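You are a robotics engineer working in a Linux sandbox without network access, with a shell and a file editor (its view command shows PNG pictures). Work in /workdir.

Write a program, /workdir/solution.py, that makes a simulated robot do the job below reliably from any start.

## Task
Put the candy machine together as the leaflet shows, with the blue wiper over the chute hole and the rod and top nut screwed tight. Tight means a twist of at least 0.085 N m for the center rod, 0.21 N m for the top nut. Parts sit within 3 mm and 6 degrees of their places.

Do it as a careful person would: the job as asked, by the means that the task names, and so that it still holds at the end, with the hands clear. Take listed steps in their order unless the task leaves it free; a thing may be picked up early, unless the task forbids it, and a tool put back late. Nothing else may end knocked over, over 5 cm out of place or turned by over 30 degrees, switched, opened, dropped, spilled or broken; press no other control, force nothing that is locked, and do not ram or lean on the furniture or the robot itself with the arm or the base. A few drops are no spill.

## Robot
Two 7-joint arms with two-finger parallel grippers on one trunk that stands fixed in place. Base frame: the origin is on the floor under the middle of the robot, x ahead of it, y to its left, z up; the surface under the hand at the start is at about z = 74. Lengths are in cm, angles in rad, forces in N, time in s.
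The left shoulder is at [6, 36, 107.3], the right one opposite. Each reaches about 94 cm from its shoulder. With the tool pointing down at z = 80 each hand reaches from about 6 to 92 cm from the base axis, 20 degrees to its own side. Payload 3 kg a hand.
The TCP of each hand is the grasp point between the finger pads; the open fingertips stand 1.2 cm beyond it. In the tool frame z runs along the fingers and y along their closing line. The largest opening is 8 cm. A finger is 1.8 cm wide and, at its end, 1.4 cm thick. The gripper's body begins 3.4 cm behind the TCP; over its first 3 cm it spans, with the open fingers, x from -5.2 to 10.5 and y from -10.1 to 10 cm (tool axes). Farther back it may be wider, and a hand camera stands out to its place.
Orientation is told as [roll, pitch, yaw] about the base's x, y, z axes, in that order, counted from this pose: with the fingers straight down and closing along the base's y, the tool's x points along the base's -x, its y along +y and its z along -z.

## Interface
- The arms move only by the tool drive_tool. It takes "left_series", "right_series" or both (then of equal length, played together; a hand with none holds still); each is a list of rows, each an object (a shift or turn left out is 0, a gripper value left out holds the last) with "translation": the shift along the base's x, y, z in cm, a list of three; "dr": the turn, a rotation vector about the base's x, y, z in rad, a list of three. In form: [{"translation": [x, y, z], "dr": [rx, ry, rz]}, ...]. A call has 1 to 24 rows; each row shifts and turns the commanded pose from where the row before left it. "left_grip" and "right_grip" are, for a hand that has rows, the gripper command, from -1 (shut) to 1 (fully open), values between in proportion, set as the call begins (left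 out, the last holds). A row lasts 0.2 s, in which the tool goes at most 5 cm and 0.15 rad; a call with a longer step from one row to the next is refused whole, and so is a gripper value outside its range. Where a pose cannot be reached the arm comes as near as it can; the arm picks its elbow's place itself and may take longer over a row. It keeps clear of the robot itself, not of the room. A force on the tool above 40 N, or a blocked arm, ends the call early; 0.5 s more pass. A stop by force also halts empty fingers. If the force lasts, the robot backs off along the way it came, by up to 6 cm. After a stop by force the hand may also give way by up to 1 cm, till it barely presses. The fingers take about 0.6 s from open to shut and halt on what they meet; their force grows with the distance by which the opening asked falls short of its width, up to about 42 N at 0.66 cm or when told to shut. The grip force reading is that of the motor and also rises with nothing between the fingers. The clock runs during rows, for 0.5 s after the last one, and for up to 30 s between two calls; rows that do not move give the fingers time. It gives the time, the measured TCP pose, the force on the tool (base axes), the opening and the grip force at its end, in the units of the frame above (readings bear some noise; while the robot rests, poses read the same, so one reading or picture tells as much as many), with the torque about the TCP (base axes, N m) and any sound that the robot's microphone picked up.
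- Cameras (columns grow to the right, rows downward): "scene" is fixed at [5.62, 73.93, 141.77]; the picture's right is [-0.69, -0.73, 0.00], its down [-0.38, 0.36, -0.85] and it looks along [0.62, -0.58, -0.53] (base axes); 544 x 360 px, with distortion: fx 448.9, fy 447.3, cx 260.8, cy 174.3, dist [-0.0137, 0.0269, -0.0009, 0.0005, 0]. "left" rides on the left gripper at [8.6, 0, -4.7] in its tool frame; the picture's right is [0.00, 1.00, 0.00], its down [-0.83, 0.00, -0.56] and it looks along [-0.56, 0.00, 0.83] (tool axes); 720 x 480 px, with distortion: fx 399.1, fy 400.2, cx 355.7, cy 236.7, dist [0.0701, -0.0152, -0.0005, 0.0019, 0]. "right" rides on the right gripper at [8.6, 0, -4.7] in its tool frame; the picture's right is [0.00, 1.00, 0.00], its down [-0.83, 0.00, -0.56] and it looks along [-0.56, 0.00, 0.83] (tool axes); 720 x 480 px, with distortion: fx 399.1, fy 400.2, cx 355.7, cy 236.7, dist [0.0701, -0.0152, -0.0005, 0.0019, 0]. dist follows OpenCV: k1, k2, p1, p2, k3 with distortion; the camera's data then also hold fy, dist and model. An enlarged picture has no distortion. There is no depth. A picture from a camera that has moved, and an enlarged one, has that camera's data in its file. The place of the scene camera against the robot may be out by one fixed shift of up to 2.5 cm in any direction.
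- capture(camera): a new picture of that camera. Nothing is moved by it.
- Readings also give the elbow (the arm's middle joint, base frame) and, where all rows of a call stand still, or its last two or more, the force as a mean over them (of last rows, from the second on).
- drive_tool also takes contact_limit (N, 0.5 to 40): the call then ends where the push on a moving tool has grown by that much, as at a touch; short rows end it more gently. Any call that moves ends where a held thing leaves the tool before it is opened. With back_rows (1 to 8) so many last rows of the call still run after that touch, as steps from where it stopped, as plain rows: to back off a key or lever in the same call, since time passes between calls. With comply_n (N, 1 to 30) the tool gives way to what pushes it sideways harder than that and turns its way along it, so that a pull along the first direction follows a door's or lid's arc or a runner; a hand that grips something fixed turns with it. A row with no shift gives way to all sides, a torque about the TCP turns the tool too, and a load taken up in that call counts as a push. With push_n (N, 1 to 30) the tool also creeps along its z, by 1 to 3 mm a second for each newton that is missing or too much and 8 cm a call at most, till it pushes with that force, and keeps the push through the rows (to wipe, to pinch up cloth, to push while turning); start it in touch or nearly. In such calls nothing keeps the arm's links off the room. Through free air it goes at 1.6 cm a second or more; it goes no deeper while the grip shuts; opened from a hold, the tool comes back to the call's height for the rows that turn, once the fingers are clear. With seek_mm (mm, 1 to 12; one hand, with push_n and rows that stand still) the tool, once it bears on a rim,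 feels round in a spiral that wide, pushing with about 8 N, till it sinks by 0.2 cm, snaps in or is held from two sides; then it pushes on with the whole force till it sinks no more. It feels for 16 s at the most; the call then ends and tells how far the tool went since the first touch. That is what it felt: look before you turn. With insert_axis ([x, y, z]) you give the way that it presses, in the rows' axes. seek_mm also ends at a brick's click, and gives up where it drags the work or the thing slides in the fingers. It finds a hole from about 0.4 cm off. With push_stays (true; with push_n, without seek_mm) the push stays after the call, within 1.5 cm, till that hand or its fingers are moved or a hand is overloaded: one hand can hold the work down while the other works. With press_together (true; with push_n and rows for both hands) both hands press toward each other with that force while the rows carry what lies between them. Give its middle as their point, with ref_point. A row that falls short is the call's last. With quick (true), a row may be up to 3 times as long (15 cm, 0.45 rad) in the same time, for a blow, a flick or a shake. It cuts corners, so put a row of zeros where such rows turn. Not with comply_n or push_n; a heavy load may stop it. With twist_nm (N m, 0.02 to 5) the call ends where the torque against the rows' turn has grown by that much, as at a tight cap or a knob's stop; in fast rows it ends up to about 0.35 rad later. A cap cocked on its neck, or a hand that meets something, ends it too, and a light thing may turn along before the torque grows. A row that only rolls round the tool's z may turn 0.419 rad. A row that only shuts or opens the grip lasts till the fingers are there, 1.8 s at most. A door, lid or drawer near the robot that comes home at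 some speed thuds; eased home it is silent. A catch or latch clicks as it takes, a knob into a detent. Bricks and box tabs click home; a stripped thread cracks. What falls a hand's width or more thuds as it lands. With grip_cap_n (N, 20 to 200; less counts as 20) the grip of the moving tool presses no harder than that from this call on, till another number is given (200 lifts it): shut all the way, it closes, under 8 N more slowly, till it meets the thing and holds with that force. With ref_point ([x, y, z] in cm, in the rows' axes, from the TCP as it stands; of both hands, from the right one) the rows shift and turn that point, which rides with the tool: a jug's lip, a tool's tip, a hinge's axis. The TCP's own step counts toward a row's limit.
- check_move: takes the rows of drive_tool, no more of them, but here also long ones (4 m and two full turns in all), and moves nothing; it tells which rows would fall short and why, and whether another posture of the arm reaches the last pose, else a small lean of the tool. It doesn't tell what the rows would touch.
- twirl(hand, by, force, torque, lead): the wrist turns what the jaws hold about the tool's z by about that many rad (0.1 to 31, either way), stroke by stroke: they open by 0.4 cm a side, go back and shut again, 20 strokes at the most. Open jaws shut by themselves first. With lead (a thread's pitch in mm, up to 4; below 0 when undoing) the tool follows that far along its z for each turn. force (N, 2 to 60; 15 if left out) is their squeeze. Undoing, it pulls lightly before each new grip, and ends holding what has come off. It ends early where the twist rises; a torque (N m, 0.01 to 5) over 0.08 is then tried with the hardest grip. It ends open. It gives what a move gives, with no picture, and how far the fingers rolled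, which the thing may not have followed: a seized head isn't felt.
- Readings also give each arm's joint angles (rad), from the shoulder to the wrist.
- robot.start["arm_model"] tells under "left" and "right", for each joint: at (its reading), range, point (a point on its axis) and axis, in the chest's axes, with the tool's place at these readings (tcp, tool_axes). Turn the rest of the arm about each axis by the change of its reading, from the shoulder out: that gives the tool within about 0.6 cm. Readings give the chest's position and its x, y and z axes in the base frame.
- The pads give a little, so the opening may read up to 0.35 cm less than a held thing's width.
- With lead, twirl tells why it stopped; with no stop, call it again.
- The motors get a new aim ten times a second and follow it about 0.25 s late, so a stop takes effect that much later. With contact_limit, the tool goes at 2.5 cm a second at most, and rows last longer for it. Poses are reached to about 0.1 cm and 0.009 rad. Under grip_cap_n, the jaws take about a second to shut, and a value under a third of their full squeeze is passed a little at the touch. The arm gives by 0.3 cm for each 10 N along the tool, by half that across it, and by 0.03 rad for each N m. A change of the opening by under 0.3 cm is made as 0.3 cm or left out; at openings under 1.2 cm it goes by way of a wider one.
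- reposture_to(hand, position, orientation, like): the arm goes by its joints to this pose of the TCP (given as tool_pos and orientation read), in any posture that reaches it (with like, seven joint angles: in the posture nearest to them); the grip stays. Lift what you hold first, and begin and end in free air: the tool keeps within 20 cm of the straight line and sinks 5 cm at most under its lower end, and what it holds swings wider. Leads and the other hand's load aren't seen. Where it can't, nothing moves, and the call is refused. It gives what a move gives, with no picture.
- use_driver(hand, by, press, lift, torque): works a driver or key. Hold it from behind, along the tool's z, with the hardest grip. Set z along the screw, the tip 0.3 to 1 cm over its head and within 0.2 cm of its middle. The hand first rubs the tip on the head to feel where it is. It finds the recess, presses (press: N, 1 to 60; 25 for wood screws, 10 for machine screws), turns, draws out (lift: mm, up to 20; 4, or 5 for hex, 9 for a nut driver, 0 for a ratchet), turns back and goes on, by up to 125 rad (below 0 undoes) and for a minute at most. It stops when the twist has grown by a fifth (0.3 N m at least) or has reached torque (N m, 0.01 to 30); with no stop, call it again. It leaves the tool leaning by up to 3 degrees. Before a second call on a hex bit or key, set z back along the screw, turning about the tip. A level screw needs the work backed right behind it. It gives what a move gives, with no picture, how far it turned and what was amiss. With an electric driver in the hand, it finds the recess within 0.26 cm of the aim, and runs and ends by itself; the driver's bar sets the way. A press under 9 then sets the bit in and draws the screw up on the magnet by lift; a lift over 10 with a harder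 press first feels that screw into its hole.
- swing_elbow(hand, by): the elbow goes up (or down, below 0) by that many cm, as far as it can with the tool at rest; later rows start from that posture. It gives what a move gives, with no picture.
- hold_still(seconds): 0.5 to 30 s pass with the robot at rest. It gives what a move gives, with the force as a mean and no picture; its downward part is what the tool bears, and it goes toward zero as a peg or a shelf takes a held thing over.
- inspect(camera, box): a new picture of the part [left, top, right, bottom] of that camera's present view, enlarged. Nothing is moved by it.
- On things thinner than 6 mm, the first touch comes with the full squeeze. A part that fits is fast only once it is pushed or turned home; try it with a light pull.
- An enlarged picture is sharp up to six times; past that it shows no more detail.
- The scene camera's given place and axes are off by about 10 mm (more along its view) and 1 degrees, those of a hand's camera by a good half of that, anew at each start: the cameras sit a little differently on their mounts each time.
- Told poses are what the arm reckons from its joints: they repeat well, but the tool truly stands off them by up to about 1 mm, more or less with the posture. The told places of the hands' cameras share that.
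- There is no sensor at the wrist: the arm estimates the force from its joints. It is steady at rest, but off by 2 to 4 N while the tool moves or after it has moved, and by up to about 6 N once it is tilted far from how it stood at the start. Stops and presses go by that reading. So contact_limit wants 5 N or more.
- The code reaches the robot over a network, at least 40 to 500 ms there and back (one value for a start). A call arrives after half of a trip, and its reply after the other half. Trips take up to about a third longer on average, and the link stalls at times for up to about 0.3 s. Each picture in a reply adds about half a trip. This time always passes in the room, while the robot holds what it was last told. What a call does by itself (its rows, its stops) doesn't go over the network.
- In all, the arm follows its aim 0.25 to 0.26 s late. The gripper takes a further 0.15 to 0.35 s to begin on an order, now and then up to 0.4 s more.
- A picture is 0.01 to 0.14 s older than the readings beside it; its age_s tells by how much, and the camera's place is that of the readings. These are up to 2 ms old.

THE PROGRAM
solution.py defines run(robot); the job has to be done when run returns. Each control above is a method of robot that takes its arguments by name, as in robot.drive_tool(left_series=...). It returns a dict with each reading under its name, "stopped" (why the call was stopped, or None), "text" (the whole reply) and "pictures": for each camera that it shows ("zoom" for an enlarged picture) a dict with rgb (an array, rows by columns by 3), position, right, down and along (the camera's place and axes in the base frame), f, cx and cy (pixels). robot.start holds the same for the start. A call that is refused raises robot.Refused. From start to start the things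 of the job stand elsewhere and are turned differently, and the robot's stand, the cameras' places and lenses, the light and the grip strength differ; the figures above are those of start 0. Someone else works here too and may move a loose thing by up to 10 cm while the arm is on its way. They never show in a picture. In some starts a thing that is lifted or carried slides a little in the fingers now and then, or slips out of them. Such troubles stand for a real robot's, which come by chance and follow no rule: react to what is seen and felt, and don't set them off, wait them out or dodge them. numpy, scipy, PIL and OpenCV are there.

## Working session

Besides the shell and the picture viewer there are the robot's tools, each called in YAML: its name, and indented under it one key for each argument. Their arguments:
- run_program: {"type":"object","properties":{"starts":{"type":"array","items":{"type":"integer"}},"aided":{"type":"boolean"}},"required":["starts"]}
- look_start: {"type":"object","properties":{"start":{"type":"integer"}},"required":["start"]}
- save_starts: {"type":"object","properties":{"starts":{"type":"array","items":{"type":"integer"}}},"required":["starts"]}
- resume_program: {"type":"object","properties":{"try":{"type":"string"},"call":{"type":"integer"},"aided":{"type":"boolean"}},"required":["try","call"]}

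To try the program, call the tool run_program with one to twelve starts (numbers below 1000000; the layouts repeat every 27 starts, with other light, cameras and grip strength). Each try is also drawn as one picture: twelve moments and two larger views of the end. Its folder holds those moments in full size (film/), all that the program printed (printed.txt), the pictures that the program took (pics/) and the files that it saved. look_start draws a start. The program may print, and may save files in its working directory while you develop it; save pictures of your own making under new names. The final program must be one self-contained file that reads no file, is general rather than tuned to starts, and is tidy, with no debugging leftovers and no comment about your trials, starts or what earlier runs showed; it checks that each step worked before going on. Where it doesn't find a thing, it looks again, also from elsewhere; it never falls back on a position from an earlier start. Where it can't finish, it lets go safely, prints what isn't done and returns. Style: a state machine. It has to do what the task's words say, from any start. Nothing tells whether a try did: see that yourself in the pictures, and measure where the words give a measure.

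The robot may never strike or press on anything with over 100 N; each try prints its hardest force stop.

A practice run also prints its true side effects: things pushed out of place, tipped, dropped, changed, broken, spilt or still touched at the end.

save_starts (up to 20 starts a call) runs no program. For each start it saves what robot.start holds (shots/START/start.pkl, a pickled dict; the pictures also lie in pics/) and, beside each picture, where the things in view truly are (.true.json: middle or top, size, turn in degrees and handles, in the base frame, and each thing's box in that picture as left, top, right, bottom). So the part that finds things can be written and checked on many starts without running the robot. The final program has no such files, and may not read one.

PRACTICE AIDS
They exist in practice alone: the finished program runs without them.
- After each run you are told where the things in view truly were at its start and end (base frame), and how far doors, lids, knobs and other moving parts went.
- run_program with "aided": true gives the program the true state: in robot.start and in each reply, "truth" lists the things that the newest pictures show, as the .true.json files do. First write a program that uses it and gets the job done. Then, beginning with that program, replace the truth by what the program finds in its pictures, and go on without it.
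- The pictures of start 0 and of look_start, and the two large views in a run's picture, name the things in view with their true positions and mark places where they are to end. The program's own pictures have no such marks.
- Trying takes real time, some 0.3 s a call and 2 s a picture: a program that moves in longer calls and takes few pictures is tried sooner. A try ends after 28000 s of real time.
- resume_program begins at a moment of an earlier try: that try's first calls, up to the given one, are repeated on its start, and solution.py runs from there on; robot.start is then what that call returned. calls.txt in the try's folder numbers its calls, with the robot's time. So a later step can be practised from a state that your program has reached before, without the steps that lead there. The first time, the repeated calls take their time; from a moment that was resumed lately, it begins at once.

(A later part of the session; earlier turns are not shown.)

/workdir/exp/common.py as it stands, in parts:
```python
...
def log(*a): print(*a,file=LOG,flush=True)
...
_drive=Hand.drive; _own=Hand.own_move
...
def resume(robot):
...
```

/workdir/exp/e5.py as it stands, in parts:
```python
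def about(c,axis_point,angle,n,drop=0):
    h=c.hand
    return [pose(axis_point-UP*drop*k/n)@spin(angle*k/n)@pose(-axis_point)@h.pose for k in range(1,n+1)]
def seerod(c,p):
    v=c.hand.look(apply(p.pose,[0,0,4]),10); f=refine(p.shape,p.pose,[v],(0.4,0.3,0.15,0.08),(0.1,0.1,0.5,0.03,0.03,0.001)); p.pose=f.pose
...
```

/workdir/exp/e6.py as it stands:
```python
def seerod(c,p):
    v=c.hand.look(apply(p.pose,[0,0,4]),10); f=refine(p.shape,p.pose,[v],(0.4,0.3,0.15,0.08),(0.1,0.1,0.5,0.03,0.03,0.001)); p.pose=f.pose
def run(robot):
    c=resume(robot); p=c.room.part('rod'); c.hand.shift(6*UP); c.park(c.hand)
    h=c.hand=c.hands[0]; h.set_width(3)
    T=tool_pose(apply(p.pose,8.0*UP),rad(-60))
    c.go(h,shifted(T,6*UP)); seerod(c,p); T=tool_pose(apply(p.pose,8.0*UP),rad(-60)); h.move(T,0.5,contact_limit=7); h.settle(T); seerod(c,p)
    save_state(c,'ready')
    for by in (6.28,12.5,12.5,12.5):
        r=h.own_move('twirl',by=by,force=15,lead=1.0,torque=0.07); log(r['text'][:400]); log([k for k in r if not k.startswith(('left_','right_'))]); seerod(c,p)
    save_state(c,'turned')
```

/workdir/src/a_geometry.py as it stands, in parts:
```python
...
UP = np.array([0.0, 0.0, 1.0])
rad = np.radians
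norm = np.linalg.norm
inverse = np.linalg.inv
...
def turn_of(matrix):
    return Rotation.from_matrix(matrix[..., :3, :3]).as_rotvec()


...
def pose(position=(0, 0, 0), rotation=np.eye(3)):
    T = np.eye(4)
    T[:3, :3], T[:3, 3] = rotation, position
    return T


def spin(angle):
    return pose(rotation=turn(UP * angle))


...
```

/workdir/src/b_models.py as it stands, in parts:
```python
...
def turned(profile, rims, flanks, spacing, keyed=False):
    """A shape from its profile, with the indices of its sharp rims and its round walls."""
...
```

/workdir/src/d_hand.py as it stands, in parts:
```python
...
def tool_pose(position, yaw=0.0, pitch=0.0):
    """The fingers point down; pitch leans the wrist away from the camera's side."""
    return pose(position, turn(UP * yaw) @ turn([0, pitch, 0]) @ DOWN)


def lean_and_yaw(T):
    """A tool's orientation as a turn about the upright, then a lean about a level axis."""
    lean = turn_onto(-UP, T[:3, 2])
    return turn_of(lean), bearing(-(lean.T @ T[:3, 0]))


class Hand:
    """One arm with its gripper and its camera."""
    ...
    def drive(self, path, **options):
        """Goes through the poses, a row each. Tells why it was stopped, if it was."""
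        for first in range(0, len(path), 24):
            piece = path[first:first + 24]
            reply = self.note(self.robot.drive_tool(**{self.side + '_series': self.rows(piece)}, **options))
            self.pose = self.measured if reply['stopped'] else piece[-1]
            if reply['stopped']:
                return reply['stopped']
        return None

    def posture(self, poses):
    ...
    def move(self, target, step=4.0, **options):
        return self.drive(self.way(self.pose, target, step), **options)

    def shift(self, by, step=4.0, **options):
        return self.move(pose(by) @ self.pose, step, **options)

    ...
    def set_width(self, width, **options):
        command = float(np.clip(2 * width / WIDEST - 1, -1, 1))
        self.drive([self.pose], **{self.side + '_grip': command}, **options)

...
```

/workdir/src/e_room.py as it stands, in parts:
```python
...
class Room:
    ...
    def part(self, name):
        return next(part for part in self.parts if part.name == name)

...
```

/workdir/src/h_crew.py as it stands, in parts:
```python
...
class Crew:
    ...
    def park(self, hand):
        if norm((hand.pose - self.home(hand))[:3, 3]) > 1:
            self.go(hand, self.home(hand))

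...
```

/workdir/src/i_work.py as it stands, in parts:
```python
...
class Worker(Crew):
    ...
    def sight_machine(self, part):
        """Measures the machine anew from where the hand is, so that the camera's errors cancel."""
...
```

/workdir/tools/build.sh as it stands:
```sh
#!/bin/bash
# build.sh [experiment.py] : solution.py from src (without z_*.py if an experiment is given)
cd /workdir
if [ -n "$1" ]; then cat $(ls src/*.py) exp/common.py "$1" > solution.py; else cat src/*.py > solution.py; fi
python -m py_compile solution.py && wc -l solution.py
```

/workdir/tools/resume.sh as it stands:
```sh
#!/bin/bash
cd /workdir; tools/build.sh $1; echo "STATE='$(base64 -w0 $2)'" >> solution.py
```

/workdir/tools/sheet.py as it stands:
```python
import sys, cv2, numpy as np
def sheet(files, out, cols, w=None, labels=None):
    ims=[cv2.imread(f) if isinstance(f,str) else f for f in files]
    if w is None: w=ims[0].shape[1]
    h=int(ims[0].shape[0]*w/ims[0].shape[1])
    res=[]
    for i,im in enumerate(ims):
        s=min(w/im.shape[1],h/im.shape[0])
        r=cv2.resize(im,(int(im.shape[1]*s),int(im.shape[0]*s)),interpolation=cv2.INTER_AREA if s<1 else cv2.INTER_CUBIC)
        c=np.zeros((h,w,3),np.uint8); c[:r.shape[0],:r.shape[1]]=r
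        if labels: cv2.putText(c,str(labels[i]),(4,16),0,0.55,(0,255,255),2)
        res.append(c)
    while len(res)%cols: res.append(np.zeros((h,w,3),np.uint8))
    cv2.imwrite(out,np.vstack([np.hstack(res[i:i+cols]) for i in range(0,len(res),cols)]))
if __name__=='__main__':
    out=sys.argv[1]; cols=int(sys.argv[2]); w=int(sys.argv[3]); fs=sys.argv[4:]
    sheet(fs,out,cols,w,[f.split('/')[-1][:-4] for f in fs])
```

```bash
cd /workdir; cut -c1-330 runs/013_start14/log.txt | grep -v '^left_\|^right_\|^chest'; python tools/sheet.py /tmp/a.png 3 600 runs/013_start14/k00{1,2,3,4,5,6}*.jpg
```

```text
    r drive2  t=368 at [73.79  9.76 95.51] w=2.44 F=[ 0.4  2.8 -0.7] M=[-0.22  0.1   0.06] off [-0.21 -0.19 -5.11] 
    r drive17  t=373 at [ 40.82 -34.19 107.14] w=2.44 F=[ 0.   0.  -0.9] M=[0.07 0.04 0.11] off [-0.17 -0.19 -5.15] 
    r go True [ 41.  -34.  112.3] lean 11 yaw 25 off 5.16 swing 8 j=[ 0.4 -0.5 -0.3  2.5 -0.2  1.3 -0.2]
    l drive1 {'left_grip': -0.25} t=374 at [ 40.97  33.92 112.27] w=3.18 F=[0.7 0.7 0.6] M=[ 0.01  0.03 -0.03] off [ 0.01 -0.02  0.  ] 
    l drive12  t=377 at [ 73.93  10.18 100.49] w=3.18 F=[1.4 0.4 0.6] M=[-0.01  0.19 -0.01] off [-0.07  0.03 -0.02] 
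    l go True [ 74.   10.2 100.5] lean 0 yaw -60 off 0.08 swing 1 j=[ 0.3  0.6  0.   1.3 -0.   1.2 -0.7]
  refine rod v[1] s=0.22 [73.891  9.993 86.577] lean 1.1@70 yaw 74.2 d [-0.099 -0.192  0.07 ] r [-1.3  0.3  0. ] (0.1s)
    l drive12 {'contact_limit': 7} t=381 at [73.97 10.18 94.64] w=3.18 F=[ 0.5 -0.1  2. ] M=[ 0.17 -0.07  0.18] off [0.02 0.04 0.06] 
    l drive1  t=382 at [73.98 10.19 94.61] w=3.18 F=[ 0.4 -0.3  1.9] M=[ 0.16 -0.1   0.19] off [0.03 0.05 0.03] 
    l drive1  t=383 at [73.98 10.18 94.62] w=3.18 F=[ 0.3 -0.3  1.9] M=[ 0.16 -0.1   0.19] off [0.05 0.07 0.06] 
    l drive1  t=383 at [73.87 10.11 94.62] w=3.18 F=[0.6 0.1 1.8] M=[ 0.13 -0.02  0.2 ] off [-0.03  0.02  0.09] 
    l drive1  t=384 at [73.97 10.19 94.52] w=3.18 F=[ 0.2 -0.1  0.9] M=[ 0.09 -0.06  0.12] off [0.02 0.08 0.02] 
    l drive1  t=385 at [73.96 10.18 94.53] w=3.18 F=[ 0.3 -0.2  0.9] M=[ 0.09 -0.04  0.13] off [ 0.02  0.1  -0.01] 
    l drive1  t=386 at [73.95 10.09 94.62] w=3.18 F=[0.  0.9 0.7] M=[ 0.03 -0.06  0.06] off [0.02 0.04 0.06] 
    l drive1  t=386 at [73.96 10.14 94.59] w=3.18 F=[-0.2 -0.6  0.7] M=[ 0.13 -0.14  0.09] off [0.04 0.06 0.05] 
  refine rod v[2] s=0.14 [73.899 10.081 86.71 ] lean 0.6@22 yaw 74.2 d [0.008 0.088 0.132] r [0.8 0.1 0. ] (0.0s)
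STATE ready t 387.5 372.9
    l twirl {'by': 6.28, 'force': 15, 'lead': 1.0, 'torque': 0.07} t=391 at [73.97 10.14 94.6 ] w=0.00 F=[-0.1 -0.5  0.6] M=[ 0.11 -0.12  0.08] stopped=the jaws are shut, and hold nothing | ['fingers rolled: 0.0', 'strokes: 0', 'stopped: the jaws are shut, and hold nothing']
t: 390.6
['stopped', 'text', 't', 'chest position', 'chest axes', 'fingers rolled', 'strokes', 'pictures']
  refine rod v[3] s=0.16 [73.895 10.101 86.708] lean 0.6@-6 yaw 74.2 d [-0.003  0.021 -0.002] r [0.3 0.  0. ] (0.0s)
    l twirl {'by': 12.5, 'force': 15, 'lead': 1.0, 'torque': 0.07} t=394 at [73.97 10.14 94.61] w=0.00 F=[ 0.1 -0.5  0.7] M=[ 0.12 -0.12  0.08] stopped=the jaws are shut, and hold nothing | ['fingers rolled: 0.0', 'strokes: 0', 'stopped: the jaws are shut, and hold nothing']
t: 393.8
['stopped', 'text', 't', 'chest position', 'chest axes', 'fingers rolled', 'strokes', 'pictures']
  refine rod v[4] s=0.16 [73.83  10.114 86.74 ] lean 1.4@-6 yaw 74.2 d [-0.065  0.013  0.033] r [0.1 0.8 0. ] (0.0s)
    l twirl {'by': 12.5, 'force': 15, 'lead': 1.0, 'torque': 0.07} t=397 at [73.96 10.14 94.6 ] w=0.00 F=[-0.2 -0.4  0.6] M=[ 0.1  -0.15  0.08] stopped=the jaws are shut, and hold nothing | ['fingers rolled: 0.0', 'strokes: 0', 'stopped: the jaws are shut, and hold nothing']
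t: 397.1
['stopped', 'text', 't', 'chest position', 'chest axes', 'fingers rolled', 'strokes', 'pictures']
  refine rod v[5] s=0.16 [73.948 10.254 86.808] lean 1.4@-77 yaw 74.2 d [0.118 0.14  0.068] r [ 1.3 -1.  -0. ] (0.0s)
    l twirl {'by': 12.5, 'force': 15, 'lead': 1.0, 'torque': 0.07} t=400 at [73.96 10.14 94.6 ] w=0.00 F=[-0.1 -0.7  0.6] M=[ 0.13 -0.13  0.08] stopped=the jaws are shut, and hold nothing | ['fingers rolled: 0.0', 'strokes: 0', 'stopped: the jaws are shut, and hold nothing']
t: 400.3
['stopped', 'text', 't', 'chest position', 'chest axes', 'fingers rolled', 'strokes', 'pictures']
  refine rod v[6] s=0.13 [73.943 10.255 86.806] lean 1.5@-75 yaw 74.2 d [-0.005  0.001 -0.003] r [ 0.   0.1 -0. ] (0.0s)
STATE turned t 401.4 372.9
```

View /tmp/a.png

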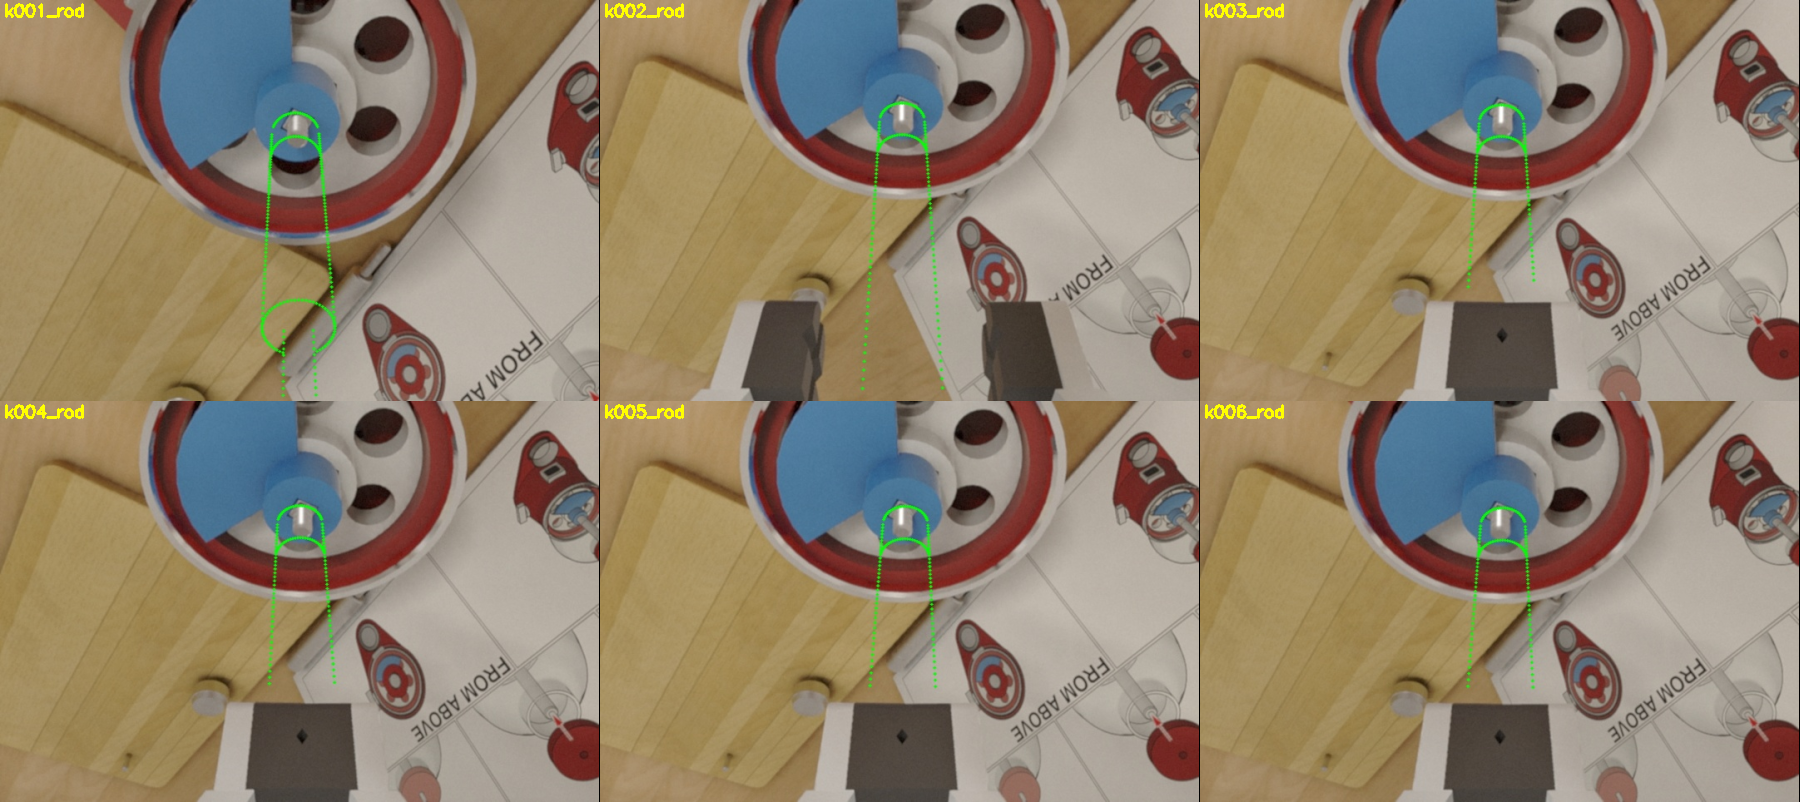

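View /workdir/runs/013_start14/film.png

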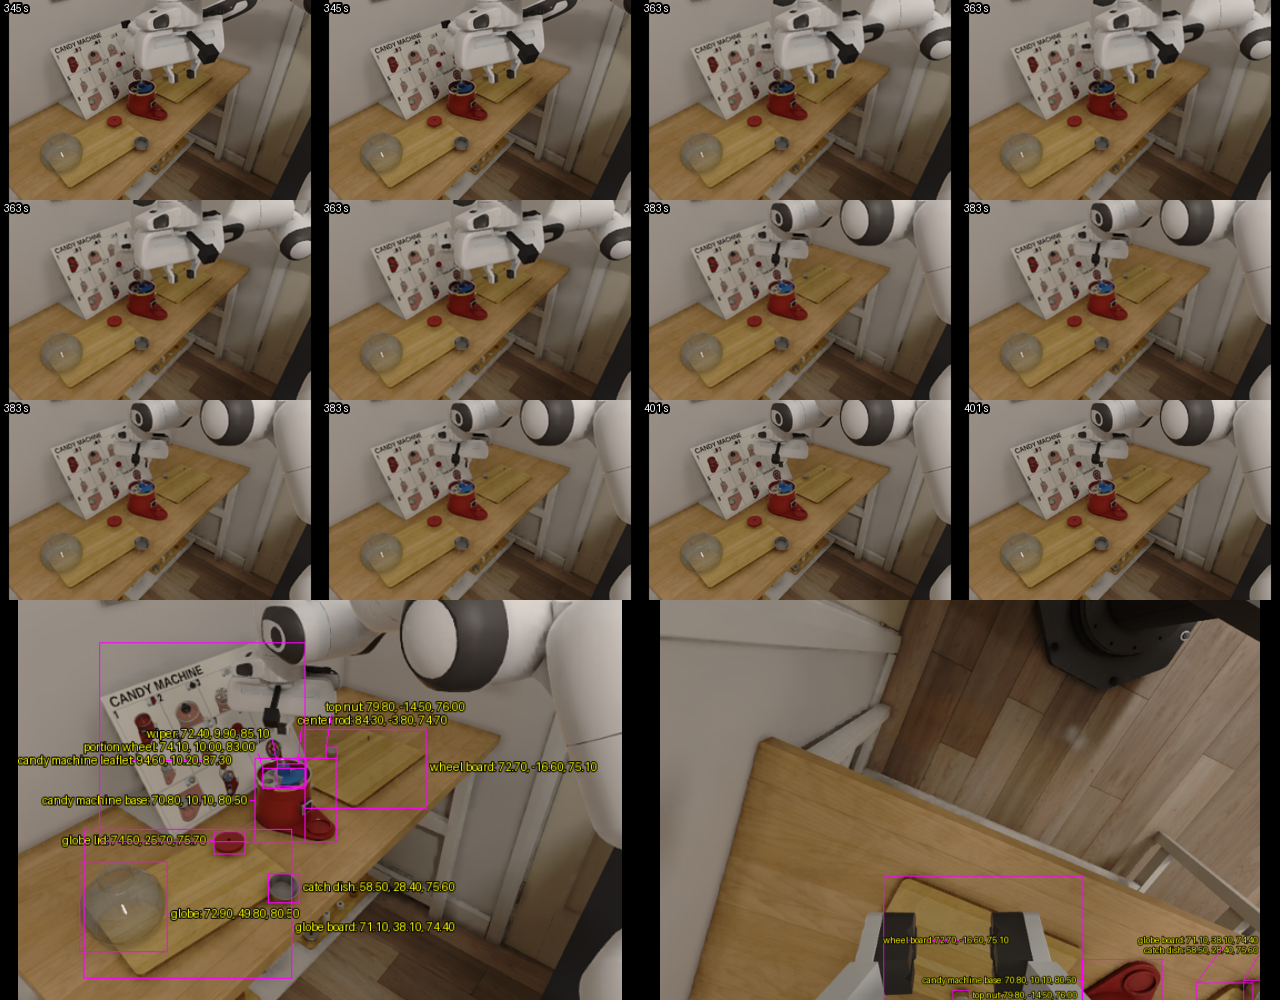

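```bash
cd /workdir
python - <<'E'
p='src/d_hand.py'; s=open(p).read()
s=s.replace('''            self.pose = self.measured if reply['stopped'] else piece[-1]
            if reply['stopped']:
                return reply['stopped']
        return None
''','''            self.pose = piece[-1]
            short = norm((self.measured - self.pose)[:3, 3]) > 0.7 or norm(turn_of(self.measured @ inverse(self.pose))) > 0.05
            if reply['stopped'] or short:
                self.pose = self.measured
                return reply['stopped'] or 'it fell short'
        return None
''')
open(p,'w').write(s)
p='exp/e6.py'; s=open(p).read()
s=s.replace("c.hand.shift(6*UP); c.park(c.hand)","c.hand.drive(about(c,p.pose[:3,3],0.8,8)); c.hand.shift(6*UP); c.park(c.hand)")
s='''def about(c,axis_point,angle,n,drop=0):
    h=c.hand
    return [pose(axis_point-UP*drop*k/n)@spin(angle*k/n)@pose(-axis_point)@h.pose for k in range(1,n+1)]
'''+s
s=s.replace("log(r['text'][:400]); log([k for k in r if not k.startswith(('left_','right_'))]); seerod(c,p)","seerod(c,p); c.sight_machine(p)")
open(p,'w').write(s)
E
tools/resume.sh exp/e6.py runs/012_start14/engaged.state
```

```text
1601 solution.py
```

resume_program:
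  try: "012_start14"
  call: 288

```text
start 14: the program ran to its end; ended at 574 s after 48 calls; force stops 0; side effects: none; picture: runs/014_start14/film.png
truly, at the start (base frame, cm): drive gear middle [58.5, -17.8, 75.4], turned 171.0 degrees; portion wheel middle [62.3, -5.1, 76.0], turned 160.0 degrees; wiper middle [61.7, -27.5, 75.6], turned 114.0 degrees; globe middle [72.9, 49.8, 80.5], turned -85.0 degrees; globe lid middle [74.5, 25.7, 75.7], turned 125.0 degrees; catch dish middle [58.5, 28.4, 75.6], turned 105.0 degrees; center rod middle [77.4, -27.7, 80.3], turned -2.0 degrees; top nut middle [79.8, -14.4, 76.0], turned 135.0 degrees; candy machine base middle [70.8, 10.2, 80.5], turned -90.0 degrees; candy machine handle middle [74.0, 3.4, 78.1], turned to -720.0 degrees (shut -720.0, open 720.0); wheel board middle [72.7, -16.5, 75.1], turned -92.0 degrees; globe board middle [71.1, 38.1, 74.4], turned -99.0 degrees
truly, at the end (base frame, cm): drive gear middle [74.0, 10.1, 82.4], turned 150.0 degrees; portion wheel middle [74.0, 10.1, 83.0], turned -90.0 degrees; wiper middle [72.4, 10.1, 85.1], turned -89.0 degrees; globe middle [72.9, 49.8, 80.5], turned -85.0 degrees; globe lid middle [74.5, 25.7, 75.7], turned 125.0 degrees; catch dish middle [58.5, 28.4, 75.6], turned 105.0 degrees; center rod middle [74.0, 10.1, 91.5], turned 141.0 degrees; top nut middle [79.8, -14.5, 76.0], turned 135.0 degrees; candy machine base middle [70.8, 10.2, 80.5], turned -90.0 degrees; candy machine leaflet middle [94.6, 10.2, 87.3], turned -90.0 degrees; wheel board middle [72.7, -16.6, 75.1], turned -92.0 degrees; globe board middle [71.1, 38.1, 74.4], turned -99.0 degrees
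truly, parts that move: candy machine handle turns from -720 (shut) to 720 (open) degrees: -720 at the start, -720 to -720 on the way, -720 at the end
```

```bash
cd /workdir; cut -c1-330 runs/014_start14/log.txt | grep -v 'drive1  '; tail -2 runs/014_start14/calls.txt
```

```text
    r drive8  t=370 at [74.03 10.1  94.2 ] w=2.44 F=[-0.3  0.5  0.7] M=[-0.22 -0.05  0.13] off [-0.14  0.08 -0.44] 
    r drive2  t=371 at [ 74.03  10.11 100.22] w=2.44 F=[-0.8  0.8 -0.4] M=[-0.07  0.07 -0.07] off [-0.14  0.09 -0.42] 
    r drive23  t=376 at [ 40.82 -33.89 111.85] w=2.44 F=[-1.2 -1.5  1.1] M=[ 0.13 -0.23  0.01] off [-0.17  0.11 -0.44] 
    r go True [ 41.  -34.  112.3] lean 11 yaw 25 off 0.48 swing 5 j=[ 0.3 -0.5 -0.2  2.4 -0.1  1.4 -0.3]
    l drive1 {'left_grip': -0.25} t=377 at [ 40.96  33.94 112.27] w=3.18 F=[0.5 1.  0.5] M=[ 0.   -0.01 -0.02] off [0.   0.01 0.  ] 
    l drive12  t=380 at [ 73.96  10.15 100.48] w=3.18 F=[0.  0.4 0.4] M=[ 0.03  0.02 -0.01] off [-0.04 -0.   -0.03] 
    l go True [ 74.   10.2 100.5] lean 0 yaw -60 off 0.05 swing 1 j=[ 0.3  0.6  0.   1.3 -0.   1.2 -0.7]
  refine rod v[1] s=0.83 [73.966 10.211 86.568] lean 0.5@120 yaw 74.2 d [-0.024  0.026  0.06 ] r [-0.6 -0.3  0. ] (0.1s)
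    l drive12 {'contact_limit': 7} t=384 at [73.86 10.33 94.62] w=3.18 F=[ 1.3 -0.5  0. ] M=[0.17 0.17 0.14] off [-0.07  0.06  0.05] 
  refine rod v[2] s=0.81 [73.985 10.19  86.508] lean 0.1@155 yaw 74.2 d [ 0.018 -0.02  -0.06 ] r [0.4 0.1 0. ] (0.0s)
STATE ready t 390.5 375.9
    l twirl {'by': 6.28, 'force': 15, 'lead': 1.0, 'torque': 0.07} t=420 at [74.   10.16 94.47] w=2.23 F=[ 2.3 -0.3  1. ] M=[0.18 0.29 0.08] stopped=None | ['fingers rolled: 6.283', 'strokes: 4']
  refine rod v[3] s=0.85 [73.967 10.216 86.528] lean 0.7@-60 yaw 74.2 d [-0.018  0.026  0.021] r [ 0.7  0.5 -0. ] (0.0s)
  refine machine v[4, 5] s=0.60 [73.959 10.189 73.97 ] lean 0.1@-62 yaw -179.9 d [ 0.029 -0.058  0.088] r [0.1 0.  0.1] (0.3s)
    l twirl {'by': 12.5, 'force': 15, 'lead': 1.0, 'torque': 0.07} t=480 at [73.98 10.17 94.37] w=2.23 F=[0.9 1.4 0.9] M=[-0.05  0.1   0.13] stopped=None | ['fingers rolled: 12.497', 'strokes: 6']
  refine rod v[6] s=0.86 [73.958 10.177 86.316] lean 0.8@-53 yaw 74.2 d [-0.009 -0.039 -0.213] r [ 0.   0.1 -0. ] (0.0s)
  refine machine v[7, 8] s=0.60 [73.952 10.182 73.976] lean 0.2@-87 yaw 178.9 d [ 0.021 -0.066  0.094] r [ 0.2  0.  -1. ] (0.3s)
    l twirl {'by': 12.5, 'force': 15, 'lead': 1.0, 'torque': 0.07} t=538 at [73.98 10.18 94.17] w=2.23 F=[ 0.8  0.3 -1.3] M=[0.14 0.14 0.06] stopped=None | ['fingers rolled: 12.497', 'strokes: 6']
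  refine rod v[9] s=0.82 [73.973 10.182 86.172] lean 0.5@-47 yaw 74.2 d [ 0.015  0.006 -0.144] r [-0.3 -0.2 -0. ] (0.0s)
  refine machine v[10, 11] s=0.60 [73.988 10.171 73.987] lean 0.2@-77 yaw -180.0 d [ 0.057 -0.076  0.105] r [0.1 0.  0. ] (0.3s)
    l twirl {'by': 12.5, 'force': 15, 'lead': 1.0, 'torque': 0.07} t=571 at [73.99 10.16 94.08] w=2.23 F=[1.3 0.4 0.1] M=[-0.02  0.08  0.04] stopped=the twist at the wrist rose to the torque asked for | ['fingers rolled: 4.555', 'strokes: 4', 'stopped: the twist at the wrist rose to the torque asked for']
  refine rod v[12] s=0.89 [73.997 10.171 86.036] lean 0.6@-115 yaw 74.2 d [ 0.024 -0.012 -0.135] r [ 0.2 -0.6 -0. ] (0.0s)
  refine machine v[13, 14] s=0.61 [73.997 10.182 73.987] lean 0.1@-98 yaw 179.0 d [ 0.067 -0.065  0.105] r [ 0.1 -0.  -1. ] (0.3s)
STATE turned t 574.0 375.9
335 574.0 s hold_still
336 574.1 s inspect
```

```bash
cd /workdir
cat > exp/e7.py <<'E'
def about(c,axis_point,angle,n,drop=0):
    h=c.hand
    return [pose(axis_point-UP*drop*k/n)@spin(angle*k/n)@pose(-axis_point)@h.pose for k in range(1,n+1)]
def curve(c,total,step):
    h=c.hand; out=[]
    for k in range(int(abs(total/step))):
        _drive(h,about(c,h.pose[:3,3],np.sign(total)*step,1)); out.append((round(float(h.joints[6]),3),round(float(h.torque[2]),3)))
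        extra=[l for l in h.reply['text'].split('\n') if not l.startswith(('left','right','chest','t:'))]
        if extra: out.append(extra)
    log(out)
def run(robot):
    c=resume(robot); p=c.room.part('rod'); h=c.hand; log(h.joints)
    h.drive(about(c,h.pose[:3,3],1.0,8))
    curve(c,-0.5,0.05); h.drive(about(c,h.pose[:3,3],0.5,4)); h.drive(about(c,h.pose[:3,3],-0.1,1))
    h.set_width(0,grip_cap_n=200); log(h.reply['left_grip_force'])
    for k in range(3):
        curve(c,-0.5,0.04); c.sight_machine(p)
    h.set_width(2.3); c.sight_machine(p)
E
tools/resume.sh exp/e7.py runs/014_start14/turned.state
```

```text
1605 solution.py
```

resume_program:
  try: "014_start14"
  call: 336

```text
start 14: the program ran to its end; ended at 627 s after 68 calls; force stops 0; side effects: none; picture: runs/015_start14/film.png
truly, at the start (base frame, cm): drive gear middle [58.5, -17.8, 75.4], turned 171.0 degrees; portion wheel middle [62.3, -5.1, 76.0], turned 160.0 degrees; wiper middle [61.7, -27.5, 75.6], turned 114.0 degrees; globe middle [72.9, 49.8, 80.5], turned -85.0 degrees; globe lid middle [74.5, 25.7, 75.7], turned 125.0 degrees; catch dish middle [58.5, 28.4, 75.6], turned 105.0 degrees; center rod middle [77.4, -27.7, 80.3], turned -2.0 degrees; top nut middle [79.8, -14.4, 76.0], turned 135.0 degrees; candy machine base middle [70.8, 10.2, 80.5], turned -90.0 degrees; candy machine handle middle [74.0, 3.4, 78.1], turned to -720.0 degrees (shut -720.0, open 720.0); wheel board middle [72.7, -16.5, 75.1], turned -92.0 degrees; globe board middle [71.1, 38.1, 74.4], turned -99.0 degrees
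truly, at the end (base frame, cm): drive gear middle [74.0, 10.1, 82.4], turned 149.0 degrees; portion wheel middle [74.0, 10.1, 83.0], turned -90.0 degrees; wiper middle [72.4, 10.1, 85.1], turned -89.0 degrees; globe middle [72.9, 49.8, 80.5], turned -85.0 degrees; globe lid middle [74.5, 25.7, 75.7], turned 125.0 degrees; catch dish middle [58.5, 28.4, 75.6], turned 105.0 degrees; center rod middle [74.0, 10.1, 91.5], turned 123.0 degrees; top nut middle [79.8, -14.5, 76.0], turned 135.0 degrees; candy machine base middle [70.8, 10.2, 80.5], turned -90.0 degrees; candy machine leaflet middle [94.6, 10.2, 87.3], turned -90.0 degrees; wheel board middle [72.7, -16.6, 75.1], turned -92.0 degrees; globe board middle [71.1, 38.1, 74.4], turned -99.0 degrees
truly, parts that move: candy machine handle turns from -720 (shut) to 720 (open) degrees: -720 at the start, -720 to -720 on the way, -720 at the end
```

```bash
cd /workdir; cut -c1-430 runs/015_start14/log.txt
```

```text
[ 0.105  0.717  0.346  1.395 -0.241  1.07  -1.506]
    l drive8  t=578 at [74.02 10.18 94.12] w=2.23 F=[ 0.6  1.1 -0.2] M=[-0.21  0.14  0.1 ] off [0.02 0.   0.04] 
[(-0.609, 0.11), (-0.66, 0.06), (-0.707, -0.02), (-0.754, 0.09), (-0.799, 0.05), (-0.85, 0.1), (-0.892, 0.01), (-0.946, -0.02), (-0.99, 0.01), (-1.035, 0.01)]
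    l drive4  t=586 at [73.99 10.2  94.05] w=2.23 F=[0.9 0.3 1. ] M=[ 0.03  0.02 -0.02] off [-0.01  0.02 -0.03] 
    l drive1  t=587 at [73.94 10.14 94.08] w=2.23 F=[1.  0.6 1.1] M=[0.03 0.23 0.07] off [-0.06 -0.04  0.  ] 
    l drive1 {'left_grip': -1.0, 'grip_cap_n': 200} t=588 at [73.97 10.16 94.08] w=1.33 F=[1.5 0.3 0.4] M=[0.05 0.23 0.07] off [-0.03 -0.02  0.  ] 
32.0
[(-0.691, 0.14), (-0.726, 0.19), (-0.768, 0.14), (-0.801, 0.14), (-0.838, 0.13), (-0.878, 0.21), (-0.916, 0.21), (-0.951, 0.28), (-0.988, 0.18), (-1.028, 0.1), (-1.072, 0.03), (-1.103, 0.05)]
  refine machine v[1, 2] s=0.61 [73.94  10.237 73.986] lean 0.2@-55 yaw 179.7 d [ 0.009 -0.01   0.104] r [ 0.2  0.1 -0.2] (0.3s)
[(-1.147, 0.08), (-1.187, 0.03), (-1.223, 0.0), (-1.257, 0.0), (-1.295, 0.19), (-1.332, 0.37), (-1.367, 0.3), (-1.401, 0.27), (-1.44, 0.22), (-1.477, 0.29), (-1.515, 0.17), (-1.559, 0.12)]
  refine machine v[3, 4] s=0.60 [73.99  10.195 73.971] lean 0.1@-117 yaw 179.0 d [ 0.06  -0.052  0.089] r [ 0.1 -0.1 -1. ] (0.3s)
[(-1.592, 0.12), (-1.632, -0.06), (-1.667, 0.03), (-1.709, 0.06), (-1.742, 0.08), (-1.777, 0.15), (-1.815, 0.14), (-1.854, 0.23), (-1.892, 0.16), (-1.927, 0.13), (-1.965, 0.18), (-2.005, 0.21)]
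  refine machine v[5, 6] s=0.62 [74.008 10.185 73.971] lean 0.1@-157 yaw 180.0 d [ 0.078 -0.062  0.089] r [ 0.1 -0.1  0. ] (0.3s)
    l drive1 {'left_grip': -0.42500000000000004} t=624 at [73.97 10.16 94.08] w=2.34 F=[ 0.5 -0.8  0.1] M=[0.15 0.13 0.07] off [-0.03 -0.02  0.  ] 
  refine machine v[7, 8] s=0.62 [74.001 10.176 73.964] lean 0.1@-159 yaw 180.0 d [ 0.07  -0.072  0.082] r [ 0.  -0.1  0. ] (0.3s)
```

```bash
cd /workdir
cat > exp/e8.py <<'E'
def about(c,axis_point,angle,n,drop=0):
    h=c.hand
    return [pose(axis_point-UP*drop*k/n)@spin(angle*k/n)@pose(-axis_point)@h.pose for k in range(1,n+1)]
def tr(c):
    r=c.robot.capture(camera='left')
    T=r['truth']; T=T['things'] if isinstance(T,dict) and 'things' in T else T
    if isinstance(T,dict): T=[t for v in T.values() for t in (v['things'] if isinstance(v,dict) else v)]
    return [(t['name'][:12],t['yaw'],t['centre']) for t in T if t['name'] in ('center rod','candy machine base')]
def turnby(c,angle,step,**k):
    h=c.hand; y0=lean_and_yaw(h.measured)[1]; j=h.joints[6]; r=_drive(h,about(c,h.pose[:3,3],angle,int(np.ceil(abs(angle)/step))),**k)
    log(f'turn {angle} step {step} {k} -> {h.joints[6]-j:.2f} Mz={h.torque[2]:.2f} F={h.force.round(1)}',(r or '')[:90])
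def run(robot):
    c=resume(robot); p=c.room.part('rod'); h=c.hand; T0=h.pose
    try: log(tr(c))
    except Exception as e: log(e, str(robot.capture(camera='left')['truth'])[:600]); return
    h.set_width(2.6)
    for step in (0.4,0.13):
        for tw in (0.03,0.05,0.08):
            h.move(T0@spin(-1.5)); turnby(c,-2.5,step,twist_nm=tw)
    T1=tool_pose(T0[:3,3],rad(-20+60),rad(-15))
    for tw in (0.04,0.06,0.08,0.11):
        h.move(T1); turnby(c,-2.1,0.13,twist_nm=tw)
    h.move(T0); h.set_width(0,grip_cap_n=200); turnby(c,1.5,0.1); h.set_width(2.3); log(tr(c))
    for tw in (0.05,0.05,0.085,0.085,0.12,0.12,0.16,0.2,0.3):
        h.move(T0@spin(-1.2)); h.set_width(0,grip_cap_n=200); turnby(c,-1.2 if tw>0.05 else -2.3,0.05 if tw>0.05 else 0.1,twist_nm=tw); h.set_width(2.3); log(tr(c))
    for tw in (0.05,0.085,0.12,0.16,0.2):
        h.move(T0); h.set_width(0,grip_cap_n=200); turnby(c,0.7,0.04,twist_nm=tw); h.set_width(2.3); log(tr(c))
E
tools/resume.sh exp/e8.py runs/014_start14/turned.state
```

```text
1614 solution.py
```

resume_program:
  try: "014_start14"
  call: 336
  aided: true

```text
start 14: the program ran to its end; ended at 715 s after 99 calls; force stops 0; side effects: none; picture: runs/016_start14/film.png
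truly, at the start (base frame, cm): drive gear middle [58.5, -17.8, 75.4], turned 171.0 degrees; portion wheel middle [62.3, -5.1, 76.0], turned 160.0 degrees; wiper middle [61.7, -27.5, 75.6], turned 114.0 degrees; globe middle [72.9, 49.8, 80.5], turned -85.0 degrees; globe lid middle [74.5, 25.7, 75.7], turned 125.0 degrees; catch dish middle [58.5, 28.4, 75.6], turned 105.0 degrees; center rod middle [77.4, -27.7, 80.3], turned -2.0 degrees; top nut middle [79.8, -14.4, 76.0], turned 135.0 degrees; candy machine base middle [70.8, 10.2, 80.5], turned -90.0 degrees; candy machine handle middle [74.0, 3.4, 78.1], turned to -720.0 degrees (shut -720.0, open 720.0); wheel board middle [72.7, -16.5, 75.1], turned -92.0 degrees; globe board middle [71.1, 38.1, 74.4], turned -99.0 degrees
truly, at the end (base frame, cm): drive gear middle [74.0, 10.1, 82.4], turned 149.0 degrees; portion wheel middle [74.0, 10.1, 83.0], turned -90.0 degrees; wiper middle [72.4, 10.1, 85.1], turned -89.0 degrees; globe middle [72.9, 49.8, 80.5], turned -85.0 degrees; globe lid middle [74.5, 25.7, 75.7], turned 125.0 degrees; catch dish middle [58.5, 28.4, 75.6], turned 105.0 degrees; center rod middle [74.0, 10.1, 91.5], turned 124.0 degrees; top nut middle [79.8, -14.5, 76.0], turned 135.0 degrees; candy machine base middle [70.8, 10.2, 80.5], turned -90.0 degrees; candy machine leaflet middle [94.6, 10.2, 87.3], turned -90.0 degrees; wheel board middle [72.7, -16.6, 75.1], turned -92.0 degrees; globe board middle [71.1, 38.1, 74.4], turned -99.0 degrees
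truly, parts that move: candy machine handle turns from -720 (shut) to 720 (open) degrees: -720 at the start, -720 to -720 on the way, -720 at the end
```

```bash
cd /workdir; grep -v '^    l drive' runs/016_start14/log.txt | cut -c1-230
```

```text
[('center rod', 141.0, [74.0, 10.1, 91.5]), ('candy machin', -90.0, [70.8, 10.2, 80.5])]
turn -2.5 step 0.4 {'twist_nm': 0.03} -> -0.64 Mz=0.11 F=[ 1.8 -0.2 -0.5] stopped in row 4 (left hand): the torque grew by the amount asked; the commanded pose is n
turn -2.5 step 0.4 {'twist_nm': 0.05} -> -1.38 Mz=0.17 F=[ 1.   1.  -0.3] stopped in row 5 (left hand): the torque grew by the amount asked; the commanded pose is n
turn -2.5 step 0.4 {'twist_nm': 0.08} -> -2.33 Mz=0.01 F=[ 1.  -0.2  1.1] 
turn -2.5 step 0.13 {'twist_nm': 0.03} -> -0.05 Mz=-0.02 F=[1.5 0.2 0. ] stopped in row 2 (left hand): the torque grew by the amount asked; the commanded pose is n
turn -2.5 step 0.13 {'twist_nm': 0.05} -> -0.34 Mz=0.09 F=[ 0.5 -1.3 -0.7] stopped in row 4 (left hand): the torque grew by the amount asked; the commanded pose is n
turn -2.5 step 0.13 {'twist_nm': 0.08} -> -2.33 Mz=0.13 F=[ 1.2 -0.1  0.5] 
turn -2.1 step 0.13 {'twist_nm': 0.04} -> -0.40 Mz=-0.17 F=[1.9 0.6 2.2] stopped in row 5 (left hand): the torque grew by the amount asked; the commanded pose is n
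turn -2.1 step 0.13 {'twist_nm': 0.06} -> -0.66 Mz=0.04 F=[2.7 1.  0.5] stopped in row 7 (left hand): the torque grew by the amount asked; the commanded pose is n
turn -2.1 step 0.13 {'twist_nm': 0.08} -> -2.27 Mz=0.06 F=[ 1.5  0.9 -0.1] 
turn -2.1 step 0.13 {'twist_nm': 0.11} -> -0.59 Mz=0.02 F=[ 1.6 -0.2  2.2] stopped in row 6 (left hand): the torque grew by the amount asked; the commanded pose is n
turn 1.5 step 0.1 {} -> 1.41 Mz=-0.02 F=[-4.3  2.   1.6] 
[('center rod', -134.0, [74.0, 10.1, 91.5]), ('candy machin', -90.0, [70.8, 10.2, 80.5])]
turn -2.3 step 0.1 {'twist_nm': 0.05} -> -0.44 Mz=-0.06 F=[ 1.   0.  -0.7] stopped in row 7 (left hand): the torque grew by the amount asked; the commanded pose is n
[('center rod', -161.0, [74.0, 10.1, 91.5]), ('candy machin', -90.0, [70.8, 10.2, 80.5])]
turn -2.3 step 0.1 {'twist_nm': 0.05} -> -1.37 Mz=0.04 F=[0.1 0.7 1.7] stopped in row 17 (left hand): the torque grew by the amount asked; the commanded pose is 
[('center rod', 125.0, [74.0, 10.1, 91.5]), ('candy machin', -90.0, [70.8, 10.2, 80.5])]
turn -1.2 step 0.05 {'twist_nm': 0.085} -> -0.00 Mz=-0.04 F=[ 0.9 -1.   0.4] stopped in row 2 (left hand): the torque grew by the amount asked; the commanded pose is n
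[('center rod', 123.0, [74.0, 10.1, 91.5]), ('candy machin', -90.0, [70.8, 10.2, 80.5])]
turn -1.2 step 0.05 {'twist_nm': 0.085} -> -0.01 Mz=-0.05 F=[ 0.7 -0.9  0.8] stopped in row 2 (left hand): the torque grew by the amount asked; the commanded pose is n
[('center rod', 123.0, [74.0, 10.1, 91.5]), ('candy machin', -90.0, [70.8, 10.2, 80.5])]
turn -1.2 step 0.05 {'twist_nm': 0.12} -> -0.01 Mz=-0.03 F=[1.6 0.3 0.3] stopped in row 2 (left hand): the torque grew by the amount asked; the commanded pose is n
[('center rod', 123.0, [74.0, 10.1, 91.5]), ('candy machin', -90.0, [70.8, 10.2, 80.5])]
turn -1.2 step 0.05 {'twist_nm': 0.12} -> -0.01 Mz=0.07 F=[ 1.2 -0.7 -0.7] stopped in row 2 (left hand): the torque grew by the amount asked; the commanded pose is n
[('center rod', 123.0, [74.0, 10.1, 91.5]), ('candy machin', -90.0, [70.8, 10.2, 80.5])]
turn -1.2 step 0.05 {'twist_nm': 0.16} -> 0.00 Mz=0.07 F=[ 0.5  0.2 -0.5] stopped in row 2 (left hand): the torque grew by the amount asked; the commanded pose is n
[('center rod', 123.0, [74.0, 10.1, 91.5]), ('candy machin', -90.0, [70.8, 10.2, 80.5])]
turn -1.2 step 0.05 {'twist_nm': 0.2} -> -0.47 Mz=0.06 F=[-0.6 -0.2 -0.1] stopped in row 12 (left hand): the torque grew by the amount asked; the commanded pose is 
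[('center rod', 123.0, [74.0, 10.1, 91.5]), ('candy machin', -90.0, [70.8, 10.2, 80.5])]
turn -1.2 step 0.05 {'twist_nm': 0.3} -> -1.10 Mz=0.15 F=[ 1.  -0.3 -1.2] 
[('center rod', 123.0, [74.0, 10.1, 91.5]), ('candy machin', -90.0, [70.8, 10.2, 80.5])]
turn 0.7 step 0.04 {'twist_nm': 0.05} -> 0.01 Mz=0.19 F=[0.4 0.8 0.9] stopped in row 2 (left hand): the torque grew by the amount asked; the commanded pose is n
[('center rod', 123.0, [74.0, 10.1, 91.5]), ('candy machin', -90.0, [70.8, 10.2, 80.5])]
turn 0.7 step 0.04 {'twist_nm': 0.085} -> 0.01 Mz=0.19 F=[2.5 0.4 1. ] stopped in row 2 (left hand): the torque grew by the amount asked; the commanded pose is n
[('center rod', 123.0, [74.0, 10.1, 91.5]), ('candy machin', -90.0, [70.8, 10.2, 80.5])]
turn 0.7 step 0.04 {'twist_nm': 0.12} -> 0.06 Mz=0.16 F=[1.9 0.7 0.1] stopped in row 3 (left hand): the torque grew by the amount asked; the commanded pose is n
[('center rod', 123.0, [74.0, 10.1, 91.5]), ('candy machin', -90.0, [70.8, 10.2, 80.5])]
turn 0.7 step 0.04 {'twist_nm': 0.16} -> 0.24 Mz=0.05 F=[ 0.1  0.2 -0.5] stopped in row 8 (left hand): the torque grew by the amount asked; the commanded pose is n
[('center rod', 125.0, [74.0, 10.1, 91.5]), ('candy machin', -90.0, [70.8, 10.2, 80.5])]
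turn 0.7 step 0.04 {'twist_nm': 0.2} -> 0.22 Mz=0.16 F=[ 1.5 -0.2  1.1] stopped in row 8 (left hand): the torque grew by the amount asked; the commanded pose is n
[('center rod', 124.0, [74.0, 10.1, 91.5]), ('candy machin', -90.0, [70.8, 10.2, 80.5])]
```

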